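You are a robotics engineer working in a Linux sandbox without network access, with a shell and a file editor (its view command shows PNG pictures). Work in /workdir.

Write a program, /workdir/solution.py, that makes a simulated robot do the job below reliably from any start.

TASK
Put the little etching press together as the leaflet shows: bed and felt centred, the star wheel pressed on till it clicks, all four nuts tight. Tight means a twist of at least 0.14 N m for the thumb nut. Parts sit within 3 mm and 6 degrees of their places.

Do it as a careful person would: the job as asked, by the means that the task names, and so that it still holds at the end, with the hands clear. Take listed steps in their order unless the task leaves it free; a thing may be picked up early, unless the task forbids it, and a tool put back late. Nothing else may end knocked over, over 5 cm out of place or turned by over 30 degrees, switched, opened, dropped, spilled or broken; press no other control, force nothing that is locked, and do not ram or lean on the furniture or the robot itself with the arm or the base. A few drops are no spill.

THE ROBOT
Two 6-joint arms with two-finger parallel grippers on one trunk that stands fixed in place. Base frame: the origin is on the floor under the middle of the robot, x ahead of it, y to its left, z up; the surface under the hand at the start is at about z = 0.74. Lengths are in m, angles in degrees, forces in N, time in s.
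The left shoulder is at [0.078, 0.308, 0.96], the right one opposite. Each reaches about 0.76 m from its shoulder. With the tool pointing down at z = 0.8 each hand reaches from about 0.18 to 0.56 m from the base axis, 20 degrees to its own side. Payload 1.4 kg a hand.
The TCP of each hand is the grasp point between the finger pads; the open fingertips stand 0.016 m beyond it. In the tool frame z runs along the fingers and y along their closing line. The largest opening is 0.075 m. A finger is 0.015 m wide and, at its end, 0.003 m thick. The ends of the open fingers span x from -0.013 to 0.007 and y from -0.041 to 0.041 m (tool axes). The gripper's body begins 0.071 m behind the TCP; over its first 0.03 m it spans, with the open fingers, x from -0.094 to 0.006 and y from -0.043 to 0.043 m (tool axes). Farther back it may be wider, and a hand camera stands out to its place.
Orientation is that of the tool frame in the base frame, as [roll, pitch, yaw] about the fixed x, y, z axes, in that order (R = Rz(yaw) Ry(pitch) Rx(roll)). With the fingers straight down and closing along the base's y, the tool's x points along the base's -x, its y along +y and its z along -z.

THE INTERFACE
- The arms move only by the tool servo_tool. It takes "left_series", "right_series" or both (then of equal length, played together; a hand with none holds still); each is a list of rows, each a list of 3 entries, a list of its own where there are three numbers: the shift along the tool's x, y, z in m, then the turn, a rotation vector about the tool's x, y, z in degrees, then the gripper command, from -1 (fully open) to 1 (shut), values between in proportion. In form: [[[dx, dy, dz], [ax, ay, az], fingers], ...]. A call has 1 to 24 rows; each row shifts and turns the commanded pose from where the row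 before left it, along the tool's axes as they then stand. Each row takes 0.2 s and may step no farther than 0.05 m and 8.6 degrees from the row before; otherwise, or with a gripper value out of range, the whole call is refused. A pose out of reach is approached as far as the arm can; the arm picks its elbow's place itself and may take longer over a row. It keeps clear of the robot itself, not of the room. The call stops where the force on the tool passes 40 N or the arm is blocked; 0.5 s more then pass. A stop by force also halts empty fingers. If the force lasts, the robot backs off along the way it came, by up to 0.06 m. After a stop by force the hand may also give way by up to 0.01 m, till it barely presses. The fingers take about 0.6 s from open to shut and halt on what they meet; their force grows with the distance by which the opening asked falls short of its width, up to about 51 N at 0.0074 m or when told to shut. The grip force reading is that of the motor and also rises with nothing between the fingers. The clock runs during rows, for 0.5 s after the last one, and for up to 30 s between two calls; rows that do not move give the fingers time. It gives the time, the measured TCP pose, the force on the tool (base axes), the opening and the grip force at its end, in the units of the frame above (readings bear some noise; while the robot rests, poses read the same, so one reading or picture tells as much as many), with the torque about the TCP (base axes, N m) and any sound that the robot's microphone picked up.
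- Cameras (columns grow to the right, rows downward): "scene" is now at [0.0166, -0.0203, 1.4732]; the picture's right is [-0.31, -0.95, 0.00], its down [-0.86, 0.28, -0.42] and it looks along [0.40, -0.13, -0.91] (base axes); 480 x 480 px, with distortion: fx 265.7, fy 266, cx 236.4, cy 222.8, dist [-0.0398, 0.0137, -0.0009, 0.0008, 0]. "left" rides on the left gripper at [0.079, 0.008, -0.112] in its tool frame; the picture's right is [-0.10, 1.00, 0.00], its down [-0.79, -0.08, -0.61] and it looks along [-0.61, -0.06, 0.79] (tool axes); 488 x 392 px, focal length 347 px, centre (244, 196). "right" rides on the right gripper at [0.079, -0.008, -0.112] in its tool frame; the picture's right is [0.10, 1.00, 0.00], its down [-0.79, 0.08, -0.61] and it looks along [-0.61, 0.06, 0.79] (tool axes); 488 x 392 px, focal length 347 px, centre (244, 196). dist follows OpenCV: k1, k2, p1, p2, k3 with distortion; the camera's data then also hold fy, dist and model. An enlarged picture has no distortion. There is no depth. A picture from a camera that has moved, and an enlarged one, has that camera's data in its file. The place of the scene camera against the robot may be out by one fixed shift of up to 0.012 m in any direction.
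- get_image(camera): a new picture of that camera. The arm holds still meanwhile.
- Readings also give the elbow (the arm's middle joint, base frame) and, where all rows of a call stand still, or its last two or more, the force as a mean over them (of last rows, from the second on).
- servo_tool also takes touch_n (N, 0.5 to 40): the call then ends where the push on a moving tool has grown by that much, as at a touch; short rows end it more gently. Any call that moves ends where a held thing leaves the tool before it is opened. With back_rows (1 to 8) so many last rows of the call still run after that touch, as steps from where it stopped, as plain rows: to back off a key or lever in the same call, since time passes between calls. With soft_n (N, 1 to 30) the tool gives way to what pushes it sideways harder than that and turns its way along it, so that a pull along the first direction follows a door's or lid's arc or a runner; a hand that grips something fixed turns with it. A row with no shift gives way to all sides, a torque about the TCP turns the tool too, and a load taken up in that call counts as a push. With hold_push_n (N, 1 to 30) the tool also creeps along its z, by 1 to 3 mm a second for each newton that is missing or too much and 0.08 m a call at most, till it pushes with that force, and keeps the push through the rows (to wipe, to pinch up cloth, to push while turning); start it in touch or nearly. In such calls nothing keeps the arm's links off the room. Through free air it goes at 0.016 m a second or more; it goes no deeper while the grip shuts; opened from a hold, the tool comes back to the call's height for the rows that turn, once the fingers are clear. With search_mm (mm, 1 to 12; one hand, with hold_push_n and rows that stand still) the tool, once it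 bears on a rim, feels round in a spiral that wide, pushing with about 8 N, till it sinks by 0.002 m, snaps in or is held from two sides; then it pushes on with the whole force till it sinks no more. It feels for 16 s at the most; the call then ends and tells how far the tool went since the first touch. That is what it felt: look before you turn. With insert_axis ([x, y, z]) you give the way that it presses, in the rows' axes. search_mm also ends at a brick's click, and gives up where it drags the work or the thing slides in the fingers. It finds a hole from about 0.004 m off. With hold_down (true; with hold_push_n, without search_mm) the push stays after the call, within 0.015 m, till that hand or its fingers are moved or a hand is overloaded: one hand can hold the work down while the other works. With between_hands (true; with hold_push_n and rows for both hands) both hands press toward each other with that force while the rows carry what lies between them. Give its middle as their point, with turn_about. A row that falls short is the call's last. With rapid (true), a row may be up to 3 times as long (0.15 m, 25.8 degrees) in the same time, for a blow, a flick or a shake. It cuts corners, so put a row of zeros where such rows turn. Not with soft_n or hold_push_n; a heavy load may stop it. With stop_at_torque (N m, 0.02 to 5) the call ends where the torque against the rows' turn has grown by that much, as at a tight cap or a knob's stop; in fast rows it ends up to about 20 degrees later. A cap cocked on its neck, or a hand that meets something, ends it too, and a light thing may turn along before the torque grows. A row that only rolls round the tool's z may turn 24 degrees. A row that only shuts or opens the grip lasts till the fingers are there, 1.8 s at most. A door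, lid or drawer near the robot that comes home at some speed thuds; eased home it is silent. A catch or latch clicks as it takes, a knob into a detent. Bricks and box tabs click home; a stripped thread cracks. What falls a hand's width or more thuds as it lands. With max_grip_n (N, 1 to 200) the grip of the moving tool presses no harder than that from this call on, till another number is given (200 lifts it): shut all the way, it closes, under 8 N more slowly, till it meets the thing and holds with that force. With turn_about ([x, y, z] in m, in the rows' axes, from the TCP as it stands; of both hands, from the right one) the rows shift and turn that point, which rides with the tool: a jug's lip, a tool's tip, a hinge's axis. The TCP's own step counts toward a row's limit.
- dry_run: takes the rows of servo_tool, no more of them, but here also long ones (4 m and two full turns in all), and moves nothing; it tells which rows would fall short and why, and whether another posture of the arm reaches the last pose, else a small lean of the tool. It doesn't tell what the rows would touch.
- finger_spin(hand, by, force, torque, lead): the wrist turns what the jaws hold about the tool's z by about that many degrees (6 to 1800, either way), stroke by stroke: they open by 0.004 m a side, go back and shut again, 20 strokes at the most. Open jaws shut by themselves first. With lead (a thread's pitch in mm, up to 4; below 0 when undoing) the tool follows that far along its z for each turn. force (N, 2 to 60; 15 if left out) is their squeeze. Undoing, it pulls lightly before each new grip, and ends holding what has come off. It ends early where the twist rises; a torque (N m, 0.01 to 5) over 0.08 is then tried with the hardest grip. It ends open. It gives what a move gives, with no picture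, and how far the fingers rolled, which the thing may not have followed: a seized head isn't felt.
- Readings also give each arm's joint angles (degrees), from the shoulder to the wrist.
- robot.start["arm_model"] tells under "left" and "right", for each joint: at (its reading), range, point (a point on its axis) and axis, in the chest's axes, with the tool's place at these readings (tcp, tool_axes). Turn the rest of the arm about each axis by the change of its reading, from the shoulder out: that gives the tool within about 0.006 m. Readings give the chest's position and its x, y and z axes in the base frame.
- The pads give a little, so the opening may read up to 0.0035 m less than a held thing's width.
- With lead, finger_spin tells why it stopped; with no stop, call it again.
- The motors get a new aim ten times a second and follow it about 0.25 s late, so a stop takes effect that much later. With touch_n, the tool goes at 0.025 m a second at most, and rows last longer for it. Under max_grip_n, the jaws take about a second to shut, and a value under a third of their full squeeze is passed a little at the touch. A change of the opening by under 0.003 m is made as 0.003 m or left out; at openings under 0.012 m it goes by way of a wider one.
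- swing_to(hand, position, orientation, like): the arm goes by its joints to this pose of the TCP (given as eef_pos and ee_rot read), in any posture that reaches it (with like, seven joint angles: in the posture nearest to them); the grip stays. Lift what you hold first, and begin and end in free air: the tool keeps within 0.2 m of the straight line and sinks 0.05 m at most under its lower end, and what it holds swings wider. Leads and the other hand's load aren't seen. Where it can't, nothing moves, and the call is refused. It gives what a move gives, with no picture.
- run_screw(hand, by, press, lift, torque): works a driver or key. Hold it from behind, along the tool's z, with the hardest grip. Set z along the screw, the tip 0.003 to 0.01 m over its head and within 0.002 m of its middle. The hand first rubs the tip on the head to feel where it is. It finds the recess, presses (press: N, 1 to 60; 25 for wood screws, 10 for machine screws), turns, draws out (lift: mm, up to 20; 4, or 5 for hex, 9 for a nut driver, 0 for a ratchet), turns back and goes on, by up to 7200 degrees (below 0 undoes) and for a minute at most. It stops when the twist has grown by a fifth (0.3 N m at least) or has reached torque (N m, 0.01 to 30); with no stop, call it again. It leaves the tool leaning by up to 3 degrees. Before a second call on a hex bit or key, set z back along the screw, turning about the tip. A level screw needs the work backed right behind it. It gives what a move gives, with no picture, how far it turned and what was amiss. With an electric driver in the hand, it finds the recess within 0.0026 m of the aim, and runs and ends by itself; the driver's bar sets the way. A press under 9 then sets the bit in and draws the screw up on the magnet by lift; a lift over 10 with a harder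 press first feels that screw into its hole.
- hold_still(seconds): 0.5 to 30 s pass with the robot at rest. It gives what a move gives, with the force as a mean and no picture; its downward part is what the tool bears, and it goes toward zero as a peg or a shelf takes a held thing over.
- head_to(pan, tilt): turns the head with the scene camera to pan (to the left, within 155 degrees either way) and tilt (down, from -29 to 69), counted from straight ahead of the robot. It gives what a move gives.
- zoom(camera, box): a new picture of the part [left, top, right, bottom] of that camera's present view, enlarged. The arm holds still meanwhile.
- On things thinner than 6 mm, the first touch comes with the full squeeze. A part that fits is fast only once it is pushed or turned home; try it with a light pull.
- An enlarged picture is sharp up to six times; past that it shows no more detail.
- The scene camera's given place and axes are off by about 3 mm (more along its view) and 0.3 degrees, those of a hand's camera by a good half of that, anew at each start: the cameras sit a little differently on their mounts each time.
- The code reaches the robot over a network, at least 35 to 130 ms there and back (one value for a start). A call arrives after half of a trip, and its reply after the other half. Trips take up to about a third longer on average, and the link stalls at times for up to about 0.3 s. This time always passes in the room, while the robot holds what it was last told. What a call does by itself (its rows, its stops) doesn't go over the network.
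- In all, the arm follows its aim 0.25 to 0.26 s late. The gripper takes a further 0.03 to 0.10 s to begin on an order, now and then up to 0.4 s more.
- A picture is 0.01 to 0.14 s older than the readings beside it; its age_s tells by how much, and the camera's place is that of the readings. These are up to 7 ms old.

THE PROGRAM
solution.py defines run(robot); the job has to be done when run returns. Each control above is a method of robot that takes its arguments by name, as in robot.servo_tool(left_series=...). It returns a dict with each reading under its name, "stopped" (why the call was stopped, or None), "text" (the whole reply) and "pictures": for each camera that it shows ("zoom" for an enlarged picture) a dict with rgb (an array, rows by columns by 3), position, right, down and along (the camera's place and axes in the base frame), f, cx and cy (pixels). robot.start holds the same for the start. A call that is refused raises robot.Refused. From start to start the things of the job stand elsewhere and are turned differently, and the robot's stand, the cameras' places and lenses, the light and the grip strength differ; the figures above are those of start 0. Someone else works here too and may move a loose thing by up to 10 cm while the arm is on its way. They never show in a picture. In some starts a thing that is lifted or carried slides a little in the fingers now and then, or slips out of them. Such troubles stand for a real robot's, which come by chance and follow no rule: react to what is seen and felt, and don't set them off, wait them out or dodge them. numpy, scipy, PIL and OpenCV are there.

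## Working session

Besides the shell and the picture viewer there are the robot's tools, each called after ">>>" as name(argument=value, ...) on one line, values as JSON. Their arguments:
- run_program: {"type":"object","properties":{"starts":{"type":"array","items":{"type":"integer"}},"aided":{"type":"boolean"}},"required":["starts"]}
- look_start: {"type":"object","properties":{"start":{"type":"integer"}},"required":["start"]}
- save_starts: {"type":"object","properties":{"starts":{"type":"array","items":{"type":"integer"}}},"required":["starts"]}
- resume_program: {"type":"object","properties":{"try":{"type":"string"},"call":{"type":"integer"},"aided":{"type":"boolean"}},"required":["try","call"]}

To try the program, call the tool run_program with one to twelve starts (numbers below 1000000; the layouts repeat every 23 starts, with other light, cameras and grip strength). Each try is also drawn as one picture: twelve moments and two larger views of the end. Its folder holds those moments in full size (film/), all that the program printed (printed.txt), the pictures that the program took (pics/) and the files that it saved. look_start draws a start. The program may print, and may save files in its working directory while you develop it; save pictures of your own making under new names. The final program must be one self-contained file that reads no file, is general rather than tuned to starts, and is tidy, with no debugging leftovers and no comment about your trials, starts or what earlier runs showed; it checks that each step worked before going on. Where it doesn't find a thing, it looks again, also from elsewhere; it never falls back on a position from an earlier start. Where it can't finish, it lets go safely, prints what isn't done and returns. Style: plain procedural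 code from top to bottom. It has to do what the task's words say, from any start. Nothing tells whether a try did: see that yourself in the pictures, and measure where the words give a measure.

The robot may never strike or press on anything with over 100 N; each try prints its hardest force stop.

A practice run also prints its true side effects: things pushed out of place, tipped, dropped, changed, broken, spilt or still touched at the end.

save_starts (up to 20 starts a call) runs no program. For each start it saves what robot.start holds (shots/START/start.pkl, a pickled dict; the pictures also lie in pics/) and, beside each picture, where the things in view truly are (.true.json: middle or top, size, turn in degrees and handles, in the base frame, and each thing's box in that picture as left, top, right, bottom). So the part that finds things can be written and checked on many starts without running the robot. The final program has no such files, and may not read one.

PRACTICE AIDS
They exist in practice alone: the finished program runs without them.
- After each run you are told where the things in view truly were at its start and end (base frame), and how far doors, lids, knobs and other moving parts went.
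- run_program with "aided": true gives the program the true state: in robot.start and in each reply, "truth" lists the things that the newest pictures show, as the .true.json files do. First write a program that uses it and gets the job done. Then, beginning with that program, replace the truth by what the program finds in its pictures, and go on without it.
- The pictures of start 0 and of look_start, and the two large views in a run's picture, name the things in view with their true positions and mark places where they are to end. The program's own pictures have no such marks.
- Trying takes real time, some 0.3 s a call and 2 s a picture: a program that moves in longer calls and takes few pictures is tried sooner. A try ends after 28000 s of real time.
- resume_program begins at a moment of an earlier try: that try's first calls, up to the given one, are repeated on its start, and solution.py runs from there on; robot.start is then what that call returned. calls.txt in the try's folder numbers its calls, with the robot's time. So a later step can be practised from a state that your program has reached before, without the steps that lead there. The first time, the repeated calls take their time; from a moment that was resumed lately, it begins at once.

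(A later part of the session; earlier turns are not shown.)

```bash
cd /workdir; cat src/70* src/72*
```

```text
# ---------------------------------------------------------------- choosing grasps

# How far out from its seat a part first meets the press, and how far out it may be let go.
ENTRY = dict(cheek=139, guide=13, drive=85, bed=55, felt=45, top=40, block=19, bridge=18, nut=8, wheel=13)
DROPS = dict(drive=(0, 18, 22, 26, 30, 34, 38), top=(5, 8), felt=(0, 2, 4), bed=(0, 2), block=(0, 2), guide=(0, 3, 6), nut=(6.5,))
SKEWS = np.array([(0, 0), (8, 0), (-8, 0), (0, 8), (0, -8), (7, 7), (7, -7), (-7, 7), (-7, -7), (16, 0), (-16, 0)])


def sites(kind):
    """Where a part may be pinched, but for its symmetries: the middle, the closing line, the width and a cost."""
    if kind == 'base':
        return [([78, y * s, z], axis, width, 0) for s in SIGNS for z in (48, 56)
                for y, axis, width in ((35, Y, 9.8), (35, X, 17), (39, X, 17))]
    if kind == 'cheek':
        return [([22.75, 0, z], X, 32.5, 0) for z in (104, 98)] + [([18, 0, z], Y, 16, 2) for z in (100, 60)]
    if kind in ROLLERS:
        return [([0, y, 0], X, 14 if kind == 'guide' else 30, abs(y) / 10)
                for y in dict(guide=(0, 8, 19), top=(0, 8), drive=(0, 8, -8))[kind]]
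    if kind == 'wheel':
        return [([0, 0, z], unit([1, 1, 0]), 22, abs(z - 26) / 3) for z in (28, 26)]
    if kind in LAYERS:
        half = SHAPES[kind].high
        return [([x, 0, 0], Y, 2 * half[1], x / 30) for x in (0, 50, 56, 62, 75, 88) if x < half[0] - 7]
    if kind == 'bridge':
        return [([x, 0, z], Y, 16, x / 8 + z / 2) for x in (0, 12) for z in (0, 2)] + [([0, y, 0], Z, 10, 1) for y in (0, 4)]
    if kind == 'block':
        return [([x, 0, z], Y, 23, x / 4 + abs(z - 6) / 6) for x in (0, 4) for z in (9, 5, 0)] + \
            [([0, y, z], X, 20, 2) for y in (0, 9) for z in (10, 5, 0)] + [([0, 0, 0], Z, 28, 1)]
    return [([0, 0, z], turn(Z, 15)[:3, 0], 23.2, cost) for z, cost in ((2, 0), (4, 0.7), (-1, 3))]


@functools.cache
def grasps(kind):
    """The poses of the tool in a part's frame with which it can be held, with their depths, widths and costs."""
    found = []
    for centre, axis, width, cost in sites(kind):
        a = across(axis)[0]
        around = frame(np.array(centre, float), a, axis, np.cross(a, axis)) @ turn(Y, np.arange(0, 360, 10))
        around = np.concatenate([around, around @ turn(Z, 180)])
        around = around[around[:, 2, 2] < 0] if kind in ROLLERS else around
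        for depth, shallowness in ((15, 6), (12, 1.2), (8, 0), (2, 0.2)):
            tools = around @ shift([0.4 * (16 - depth) - 1, 0, -depth])
            if kind in LAYERS and depth == 15:
                # By the very tips, these can be taken off a bare top even with a leaning tool.
                up = -np.sign(tools[:, 2, 2])
                lowest = (fingertips(tools, width)[..., 2] * up).min(0)
                tools = shift((up * (1.4 - SHAPES[kind].high[2] - lowest).clip(0))[:, None] * Z) @ tools
            free = apart(gripper_shape(round(width + 6)), tools, SHAPES[kind], np.eye(4), 3) > 1.8
            found += [(tool, depth, width, cost + shallowness) for tool in tools[free]]
    return Record(**dict(zip(('poses', 'depths', 'widths', 'costs'), map(np.array, zip(*found)))))


def symmetries(kind, fine=False):
    """All turns of a part that leave it as it is; with fine, all after which it sits in its seat just as well."""
    if kind in ROLLERS:
        spins = turn(Y, np.arange(0, 360, 10))
        return spins if kind == 'drive' else np.concatenate([spins, turn(Z, 180) @ spins])
    if kind == 'nut' or kind == 'wheel' and fine:
        return turn(Z, np.arange(0, 360, 15 if fine else 30))
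    return twins(kind, np.eye(4), None)


def way_out(kind):
    """The direction in which a part comes off the press, in the base's frame."""
    return -Y if kind == 'wheel' else Z


def reach_cost(arm, tools, moves=()):
    """A cost for tool poses (infinite if they are out of reach) that also have to be reached after the moves."""
    lean = angle_between(tools[..., :3, 2], -Z)
    margin = np.zeros(lean.shape)
    near = lean < 80
    for move in [0 * Z, *moves]:
        if near.any():
            now = leeway(arm, shift(np.broadcast_to(move, lean.shape + (3,))[near]) @ tools[near])
            margin[near] = np.where(margin[near] > 0, np.minimum(margin[near], now), now)
            near = margin > 2
    cost = 0.03 * (16 - margin).clip(0) ** 2 + 0.4 * (7 - margin).clip(0) ** 2 + (lean / 35) ** 2
    return np.where(near, cost, np.inf)


def room_cost(tools, widths, things, moves, least=1):
    """A cost for how near the open gripper comes to things at these poses and after the moves; infinite under least."""
    cost = np.zeros(len(tools))
    for width in np.unique(widths.round()):
        some = np.flatnonzero(widths.round() == width)
        shape = gripper_shape(int(min(width + 7, WIDEST)))
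        room = clearance(shape, tools[some], things, 7)
        for move in moves:
            free = room > least
            room[free] = np.minimum(room[free], clearance(shape, shift(move) @ tools[some[free]], things, 7))
        cost[some] = np.where(room > least, 0.25 * (7 - room) ** 2, np.inf)
    return cost


def fingertips(tools, widths):
    """The corners of the open fingers' ends."""
    return np.stack([spot(tools, [x, 0, 16]) + s * (np.asarray(widths)[..., None] / 2 + 5) * tools[..., :3, 1]
                     for x in (-5, 7) for s in SIGNS])


def bump_cost(tools, widths):
    """A cost for how near the fingertips come to where grasps have failed; infinite where that was three times or so."""
    tips = fingertips(tools, widths)
    cost = sum(3 * np.exp(-(norm(tips - bump) / 9) ** 2).sum(0) for bump in world.bumps)
    return np.where(cost < 15, cost, np.inf)


def ground_cost(tools, widths):
    """A cost for how near the gripper comes to the ground."""
    tips = fingertips(tools, widths)
    floor = ground(tips)
    bulges = tools[..., 2, :] @ np.array([[x, s * y, z, 1] for x, y, z in BULGES for s in SIGNS]).T
    room = np.minimum((tips[..., 2] - floor).min(0), bulges.min(-1) - floor.min(0))
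    return np.where(room > 0.8, 0.25 * (7 - room).clip(0) ** 2, np.inf)


def cheapest(costs, count):
    """The indices of so many of the least finite costs."""
    order = np.argsort(costs, axis=None, kind='stable')[:count]
    return order[np.isfinite(costs.flat[order])]


def picks(arm, part, T, costs, enough=12, ignored=()):
    """The best ways to take a part that lies at T, with these costs for its grasps; skewed ones if need be."""
    options, things, found = grasps(part.kind), obstacles(arm, [part, *ignored]), []
    T = max(T, grounded(part.shape, T), key=lambda pose: pose[2, 3]) if part.on is None else T
    usable = np.flatnonzero(np.isfinite(costs))
    pivots = shift(options.depths[usable, None] * Z)
    for skews in (SKEWS[:1], SKEWS[1:] if part.kind not in ROLLERS + ('base', 'cheek') else SKEWS[:0]):
        if not len(usable) or not len(skews) or found and min(pick.own for pick in found) < 9:
            break
        square = symmetries(part.kind)[:, None] @ options.poses[usable]
        holds = square @ pivots @ turn(np.c_[skews[:, 0], 0 * skews[:, 0], skews[:, 1]])[:, None, None] @ inverse(pivots)
        skew, _, which = np.indices(holds.shape[:3]).reshape(3, -1)
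        holds, square = holds.reshape(-1, 4, 4), np.broadcast_to(square, holds.shape).reshape(-1, 4, 4)
        widths = options.widths[usable[which]] + norm(skews[skew]) / 2
        own = reach_cost(arm, T @ holds, [30 * Z]) + bump_cost(T @ holds, widths) + norm(skews[skew]) / 3
        own[options.depths[usable[which]] + widths / 2 * np.sin(np.abs(skews[skew, 0]) * RAD) > 15.5] = np.inf
        rough = own + costs[usable[which]] + ground_cost(T @ holds, widths)
        count = len(found)
        for batch in np.array_split(cheapest(rough, 1200), 12):
            room = room_cost(T @ holds[batch], widths[batch], things, [15 * Z, 35 * Z])
            for i, extra in zip(batch, room):
                if extra < np.inf and apart(gripper_shape(round(widths[i] + 6)), shift(np.arange(0, 91, 6)[:, None] * Z)
                                            @ T @ holds[i], part.shape, T, 3).min() > 0.8:
                    found.append(Record(cost=own[i] + costs[usable[which[i]]] + extra, own=own[i] + extra, arm=arm,
                                        index=usable[which[i]], hold=holds[i], square=square[i], span=widths[i],
                                        width=options.widths[usable[which[i]]]))
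            if len(found) >= count + enough:
                break
    return sorted(found, key=lambda pick: pick.cost)


def entry_cost(kind, tools, widths, things, out, least=1):
    """The costs of the room that the gripper has on its way to these poses at a seat, and the heights to let go at."""
    costs, drops = np.full(len(tools), np.inf), np.zeros(len(tools))
    todo = np.arange(len(tools))
    for drop in DROPS.get(kind, [0]):
        moves = [(ENTRY[kind] + 15 - drop) * share * out for share in (0.3, 0.65, 1)]
        cost = room_cost(shift(drop * out) @ tools[todo], widths[todo], things, moves, least) + drop / 3
        better = cost < costs[todo]
        costs[todo[better]], drops[todo[better]] = cost[better], drop
        todo = todo[costs[todo] > drop / 3 + 2]
    return costs, drops


@functools.cache
def ways(kind, number):
    """The poses of the tool in the base's frame that bring a part to a seat, with their grasps and costs."""
    B, options = shift((TABLE + FEET) * Z), grasps(kind)
    order = list(SEATS)
    things = [(SHAPES['base'], B), (make_shape([box(-400, 400, -400, 400, 0, BOARD + 6)], 400), shift(TABLE * Z))]
    things += [(SWEPT_WHEEL if other_kind == 'wheel' else SHAPES[other_kind], B @ seat)
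               for other_kind in order[:order.index(kind) + 1] for i, seat in enumerate(SEATS[other_kind])
               if (other_kind, i) != (kind, number)]
    tools = (SEATS[kind][number] @ symmetries(kind, True))[:, None] @ options.poses
    steep = tools[..., 2, 2] < -dict(nut=0.76, wheel=0.4).get(kind, 0.55)
    tools, index = tools[steep], np.nonzero(steep)[1]
    costs = entry_cost(kind, B @ tools, options.widths[index], things, way_out(kind))[0]
    good = np.isfinite(costs)
    return Record(tools=tools[good], index=index[good], costs=costs[good])


def about_rod(tools, angle):
    """Poses of the tool at a nut, in the base's frame, turned clockwise about the nut's rod."""
    rods = shift(np.sign(spot(tools)) * [*RODS[0], 0])
    return rods @ turn(Z, -np.asarray(angle)) @ inverse(rods) @ tools


def push_lead(arm, u, B):
    """By how many degrees for each newton the joints' aims have to lead, to push the wheel along its shaft."""
    hub, way = spot(B, spot(SEATS['wheel'][0])), B[..., :3, 1]
    torques = [(np.cross(hub - spot(T), way) * (T[..., :3, :3] @ axis)).sum(-1) for T, axis in zip(links(arm, u), JOINT_AXES)]
    return np.stack(torques, -1) / 1000 / STIFFNESS


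def work_cost(arm, kind, B, tools, stroke=60):
    """A cost for reaching these poses of the tool at a seat, with the base at B, and for pushing or turning there."""
    out = (B[..., :3, :3] @ way_out(kind)) * (ENTRY[kind] + 20)
    if kind == 'nut':
        return sum(reach_cost(arm, B @ about_rod(tools, stroke * share), [out]) for share in (0, 0.5, 1))
    costs = reach_cost(arm, B @ tools, [out])
    near = np.isfinite(costs)
    if kind == 'wheel' and near.any():
        u = solve(arm, (B @ tools)[near])
        lead = 32 * push_lead(arm, u, np.broadcast_to(B, near.shape + (4, 4))[near])
        costs[near] += (norm(lead) / 10) ** 2 + (3 - leeway(arm, forward(arm, u + lead))).clip(0)
        bracing = zip(np.moveaxis(brace_costs(other(arm), B), -1, 0), crowding(tools))
        costs += functools.reduce(np.minimum, (reach + crowd for reach, crowd in bracing), 35)
    return costs


def seat_costs(arm, kind, number, B):
    """For each grasp, the cost of taking a part to a seat with it."""
    way, costs = ways(kind, number), np.full(len(grasps(kind).costs), np.inf)
    np.minimum.at(costs, way.index, way.costs + work_cost(arm, kind, B, way.tools))
    return costs + grasps(kind).costs


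def seat_plan(arm, part, number, hold, width):
    """The best turn in its seat for a part that is held so, and the height to let go at; or None."""
    B, seats = where(world.base), SEATS[part.kind][number] @ symmetries(part.kind, True)
    costs = work_cost(arm, part.kind, B, seats @ hold)
    near = cheapest(costs, 40)
    room, drops = entry_cost(part.kind, B @ seats[near] @ hold, np.full(len(near), width), obstacles(arm, [part]),
                             B[:3, :3] @ way_out(part.kind), 0)
    for i in cheapest(costs[near] + room, 1):
        return Record(number=number, seat=seats[near[i]], drop=drops[i], cost=costs[near[i]] + room[i])


def direct_picks(part, number, T):
    """The ways to take a part from the pose T straight to a seat, the best first."""
    found = [pick for arm in world.arms for pick in picks(arm, part, T, seat_costs(arm, part.kind, number, where(world.base)))]
    return sorted(found, key=lambda pick: pick.cost)


@functools.cache
def braces():
    """The poses of the tool, in the base's frame, whose shut fingers hold the press down by a cheek; and their costs."""
    B = shift((TABLE + FEET) * Z)
    x, y, against, aside, heading = np.array(list(itertools.product(
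        (-15.5, 15.5), (-38, 38), (-15, 0, 15, 30), (-25, -12, 0, 12, 25), range(0, 360, 45)))).T
    tools = (shift(np.c_[x, y, 124 + 0 * x]) @ turn(X, -against) @ turn(Y, aside) @ pointing(heading)
             @ shift([-1, 0, -16]))
    things = [(SHAPES['base'], B)] + [(SHAPES['cheek'], B @ seat) for seat in SEATS['cheek']]
    costs = room_cost(B @ shift(8 * Z) @ tools, np.full(len(tools), -7), things, [20 * Z, 45 * Z]) / 2
    costs += (against / 25) ** 2 + (aside / 17) ** 2 + 2 * (against < 0)
    return Record(tools=tools[costs < 6], costs=costs[costs < 6])


def crowding(tools):
    """For each brace and each of these poses of the hand at the wheel, a cost for how near the two hands come."""
    centres, radii = np.array([[90, 0, -128], [-40, 0, -80], [-44, 0, -170], [0, 0, -25]]), np.array([32, 60, 50, 28])
    ways_across = apply(braces().tools, centres)[:, None, :, None] - apply(tools, centres)[:, None]
    return (25 - (norm(ways_across) - radii - radii[:, None]).min((2, 3))).clip(0) ** 2 / 60


def brace_costs(arm, B):
    """For each brace, the cost of reaching it with the base at B."""
    return reach_cost(arm, B[..., None, :, :] @ braces().tools, [40 * Z]) + braces().costs


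# ---------------------------------------------------------------- choosing where the base stands and where to put things down

def stands_safely(poses, margin):
    return inside_table(apply(poses, np.array([[x, y, 0] for x in (98, -98) for y in (46, -46)]))).min(-1) > margin


def base_room(poses, things, wheel):
    """The clearance of the base at these poses, with its wheel if asked, from the things."""
    room = np.full(len(poses), 20.0)
    for shape, T in things:
        room = np.minimum(room, apart(FOOTPRINTS[wheel], poses, shape, T, 20))
    return room


def stances():
    """Poses for the base on the bare table: for each heading and side, the nearest that is safe and two behind it."""
    centre, fixed = spot(where(world.base)), [(body.shape, body.T) for body in world.boards + world.fixtures]
    found = []
    for yaw in range(0, 360, 15):
        for y in np.arange(-180, 181, 20) + centre[1].round(-1):
            row = shift([[x, y, TABLE + FEET] for x in range(260, 620, 6)]) @ turn(Z, yaw)
            found += list(row[stands_safely(row, 7)][:11:5])
    found = np.array(found)
    return found[base_room(found, fixed, False) > 8]


def stance_costs(kind, number, poses):
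    """The cost of bringing a loose part of a kind to a seat, for each of these poses of the base."""
    options, way = grasps(kind), ways(kind, number)
    best, every = np.full(len(poses), np.inf), np.arange(len(options.costs))
    lying_at = np.array([where(part) for part in parts_of(kind) if part.found and not part.seated])
    for arm in world.arms:
        takes = np.zeros(len(every))
        if len(lying_at):
            handy = grounded(SHAPES[kind], shift([420, 400 * arm.side, TABLE]) @ turn(Z, np.arange(0, 360, 30)))
            regrasp = dict(cheek=25, wheel=20, drive=16, top=14).get(kind, 8) + lying_costs(arm, kind, handy, every).min(0)
            # There is seldom room to pass a large part from one hand to the other.
            regrasp += (60 if SHAPES[kind].radius > 45 else 22) * any(arm.side * spot(lying_at)[:, 1] < 0)
            takes = np.minimum(lying_costs(arm, kind, lying_at, every), regrasp).mean(0)
        costs = way.costs + (options.costs + takes)[way.index]
        order = cheapest(costs, len(costs))
        some = order[np.unique((way.tools[order, :3, :3] * 3).round().reshape(-1, 9), axis=0, return_index=True)[1]]
        best = np.minimum(best, (costs[some] + work_cost(arm, kind, poses[:, None], way.tools[some])).min(1))
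    if list(SEATS).index(kind) >= list(SEATS).index('wheel'):
        best[base_room(poses, [(body.shape, body.T) for body in world.boards + world.fixtures], True) < 6] = np.inf
    return best.clip(max=200) + (45 - inside_table(spot(poses, spot(SEATS[kind][number]))).clip(max=45)) / 20


def mounted():
    return [part for part in world.parts if part.seated]


def open_seats(kind):
    return [number for number in range(len(SEATS[kind])) if number not in [part.number for part in parts_of(kind) if part.seated]]


@functools.cache
def handles():
    """The grasps on the posts of the bare base: their poses, widths, costs and corners (0 to 3)."""
    options, B = grasps('base'), shift((TABLE + FEET) * Z)
    steep = np.flatnonzero((options.poses[:, 2, 2] < -0.45) & (options.costs < 1))
    poses = (symmetries('base')[:, None] @ options.poses[steep]).reshape(-1, 4, 4)
    widths, costs = np.tile(options.widths[steep], 2), np.tile(options.costs[steep], 2)
    costs = costs + room_cost(B @ poses, widths, [(SHAPES['base'], B)], [15 * Z, 35 * Z, 70 * Z])
    good = costs < 8
    return Record(poses=poses[good], widths=widths[good], costs=costs[good], corners=(poses[good, :2, 3] > 0) @ [2, 1])


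def yaw_of(T):
    return np.arctan2(T[..., 1, 0], T[..., 0, 0]) / RAD


def carry_costs(poses):
    """For each two of these poses of the base, the cost of carrying it between them by two opposite posts."""
    options = handles()
    left, right = (reach_cost(arm, poses[:, None] @ options.poses, [25 * Z]) + options.costs for arm in world.arms)

    def at_both(costs):
        return np.array([np.maximum(costs, row).min(1, initial=np.inf) for row in costs])

    reach = np.min([at_both(left[:, options.corners == k]) + at_both(right[:, options.corners == 3 - k]) for k in range(4)], axis=0)
    turned = np.abs((yaw_of(poses)[:, None] - yaw_of(poses) + 180) % 360 - 180)
    return np.where(turned < 106, 14 + reach / 2 + turned / 40 + norm(spot(poses)[:, None] - spot(poses)) / 100, np.inf)


def job_costs(poses):
    """The cost of the whole job for each of these poses of the base."""
    return sum(stance_costs(kind, number, poses) for kind in SEATS for number in range(len(SEATS[kind])))


def better_stances(places, costs, gain):
    """Poses to carry the base to next, on its way to the best of the places; none unless that gains so much."""
    here = flat(where(world.base))[None]
    poses, costs = np.concatenate([here, places]), np.r_[job_costs(here), costs]
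    hops = carry_costs(poses)
    hops[0], hops[:, 0] = hops[0].clip(max=45), np.inf
    to_go = (shortest_path(hops) + costs).min(1)
    better = cheapest(hops[0] + to_go, 12)
    return poses[better[to_go[better] < to_go[0]]] if to_go[0] + gain < costs[0] else []


# The cost of a place from which no way leads straight to a seat.
NO_WAY = 70

# Small parts are turned upright in stages; let go with these tilts and spins, they still fall upright.
TILTS = dict(nut=[(28, 15)], block=[(15, 0), (12, 90)], bridge=[(46, 0)])


def fallen(part, poses):
    """The poses in which a part comes to rest when it is let go at these."""
    tilt = swing(poses[..., :3, 2] * np.sign(poses[..., 2:3, 2]), Z)
    tilt *= norm(tilt)[..., None] < 55
    return grounded(part.shape, nudge(poses, np.concatenate([0 * tilt, tilt], axis=-1)))


def free_places(part, shunned):
    """Poses in which a part can be put down on open, level ground, clear of the shunned shapes too."""
    things = [(body.shape, where(body)) for body in world.parts + world.fixtures if body is not part and body.found]
    things += shunned + world.racks
    spots = np.array(list(itertools.product(range(240, 600, 12), range(-620, 621, 12), [TABLE + BOARD + 3])), float)
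    reach = np.min([norm((spots - SHOULDER * [1, side, 1])[:, :2]) for side in SIGNS], axis=0)
    spots = spots[(reach > 230) & (reach < 500) & (inside_table(spots) > 40)]
    room = np.min([gap(shape, apply(inverse(T), spots), 90) for shape, T in things], axis=0)
    ways_to_lie = RESTS[part.kind] + TILTS[part.kind] if part.kind in TILTS else [(0, 0)]
    turns = np.concatenate([turn(Z, np.arange(0, 360, 30)) @ turn(X, tilt) @ turn(Z, spin) for tilt, spin in ways_to_lie])
    turns = turns @ shift(-(part.shape.low + part.shape.high) / 2)
    found, spacing = [], np.full(len(spots), np.inf)
    for i in np.argsort(-room.clip(max=70) - inside_table(spots).clip(max=70) / 3):
        if room[i] > 30 and spacing[i] > 40 and len(found) < 40:
            poses = grounded(part.shape, shift(spots[i]) @ turns)
            rim = apply(poses, part.shape.corners * 1.1 + 4 * np.sign(part.shape.corners))
            level = (np.ptp(ground(rim), axis=1) == 0) & (inside_table(rim).min(1) > 15)
            if level.any():
                poses = poses[level]
                found.append(poses[np.min([apart(part.shape, poses, shape, T, 20) for shape, T in things], axis=0) > 16])
                spacing = np.minimum(spacing, norm(spots - spots[i]))
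    return np.concatenate(found + [np.zeros((0, 4, 4))])


def lying_costs(arm, kind, places, index, B=None):
    """The costs of reaching the grasps with these indices on a part at each of the places, past the press if it is at B."""
    options, rows = grasps(kind), []
    holds = symmetries(kind)[:, None] @ options.poses[index]
    for some in np.array_split(places, len(places) * holds.size // 2000000 + 1):
        tools = some[:, None, None] @ holds
        steep = tools[..., 2, 2] < -0.25
        costs = np.full(steep.shape, np.inf)
        costs[steep] = ground_cost(tools[steep], np.broadcast_to(options.widths[index], steep.shape)[steep])
        costs[costs < np.inf] += reach_cost(arm, tools[costs < np.inf], [30 * Z])
        if B is not None:
            costs[costs < np.inf] += np.where(apart(gripper_shape(30), tools[costs < np.inf], FOOTPRINTS[1], B, 5) > 2, 0, np.inf)
        rows.append(costs.min(1))
    return np.concatenate(rows)


def onward_costs(part, places, B):
    """The cost of getting a part that is let go at each of the places to a seat, with the base at B."""
    lies = fallen(part, places)
    best = NO_WAY + angle_between(lies[:, :3, 2], Z) / 5 * (part.kind not in ROLLERS)
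    for arm in world.arms:
        costs = seat_costs(arm, part.kind, open_seats(part.kind)[0], B)
        depths = grasps(part.kind).depths
        index = np.concatenate([cheapest(np.where(depths == depth, costs, np.inf), 12) for depth in np.unique(depths)])
        if len(index):
            best = np.minimum(best, (costs[index] + lying_costs(arm, part.kind, lies, index, B)).min(1))
    for T in part.dead_ends:
        for i in np.flatnonzero(norm(spot(lies) - spot(T)) < 15):
            best[i] += 20 * alike(part.kind, lies[i], T, 15, 20)
    return best + 3 * (angle_between(lies[:, :3, 2], places[:, :3, 2]) > 5)


def place_plan(arm, part, hold, width, places, onward):
    """The best of the places to put down a part that is held so (with a cost); or None."""
    poses = (places[:, None] @ symmetries(part.kind)).reshape(-1, 4, 4)
    costs = np.repeat(onward, len(poses) // len(places)) + reach_cost(arm, poses @ hold, [30 * Z])
    tools = shift(2 * Z) @ poses @ hold
    near = cheapest(costs + ground_cost(tools, width) + bump_cost(tools, width), 60)
    total = costs[near] + room_cost(tools[near], np.full(len(near), width), obstacles(arm, [part]), [30 * Z])
    for i in cheapest(total, 1):
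        return Record(T=poses[near[i]], cost=total[i])


def detour_picks(part, places, onward):
    """The ways to take a part to one of the places, the best first.

    Where the part would lie on its side or head, the onward cost is lowered to that of turning it further from there.
    """
    options, T = grasps(part.kind), where(part)
    near = np.min([reach_cost(arm, (T @ symmetries(part.kind))[:, None] @ options.poses).min(0) for arm in world.arms], axis=0)
    index = cheapest(np.minimum(near, 30) + options.costs, 8000 // len(symmetries(part.kind)))
    index = np.unique([*index, *(pick.index for arm in world.arms for pick in picks(arm, part, T, options.costs, 40))])
    chance = world.dice.random(len(places))
    awkward = places[:, 2, 2] < 0.5
    some = [cheapest(np.where(awkward | (side * spot(places)[:, 1] < 0), np.inf, onward + 8 * chance), 130) for side in SIGNS]
    some = np.concatenate(some + [cheapest(np.where(awkward, chance, np.inf), 150)])
    tables = np.array([lying_costs(arm, part.kind, places[some], index) for arm in world.arms])
    for _ in range(3):
        after = (tables + onward[some, None]).min(1) + options.costs[index]
        further = 12 + (tables + after[:, None]).min((0, 2))
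        onward[some] = np.where(awkward[some], np.minimum(onward[some], further), onward[some])
    costs = np.full((2, len(options.costs)), np.inf)
    costs[:, index] = after
    return sorted([pick for arm, row in zip(world.arms, costs) for pick in picks(arm, part, T, row)], key=lambda pick: pick.cost)
```

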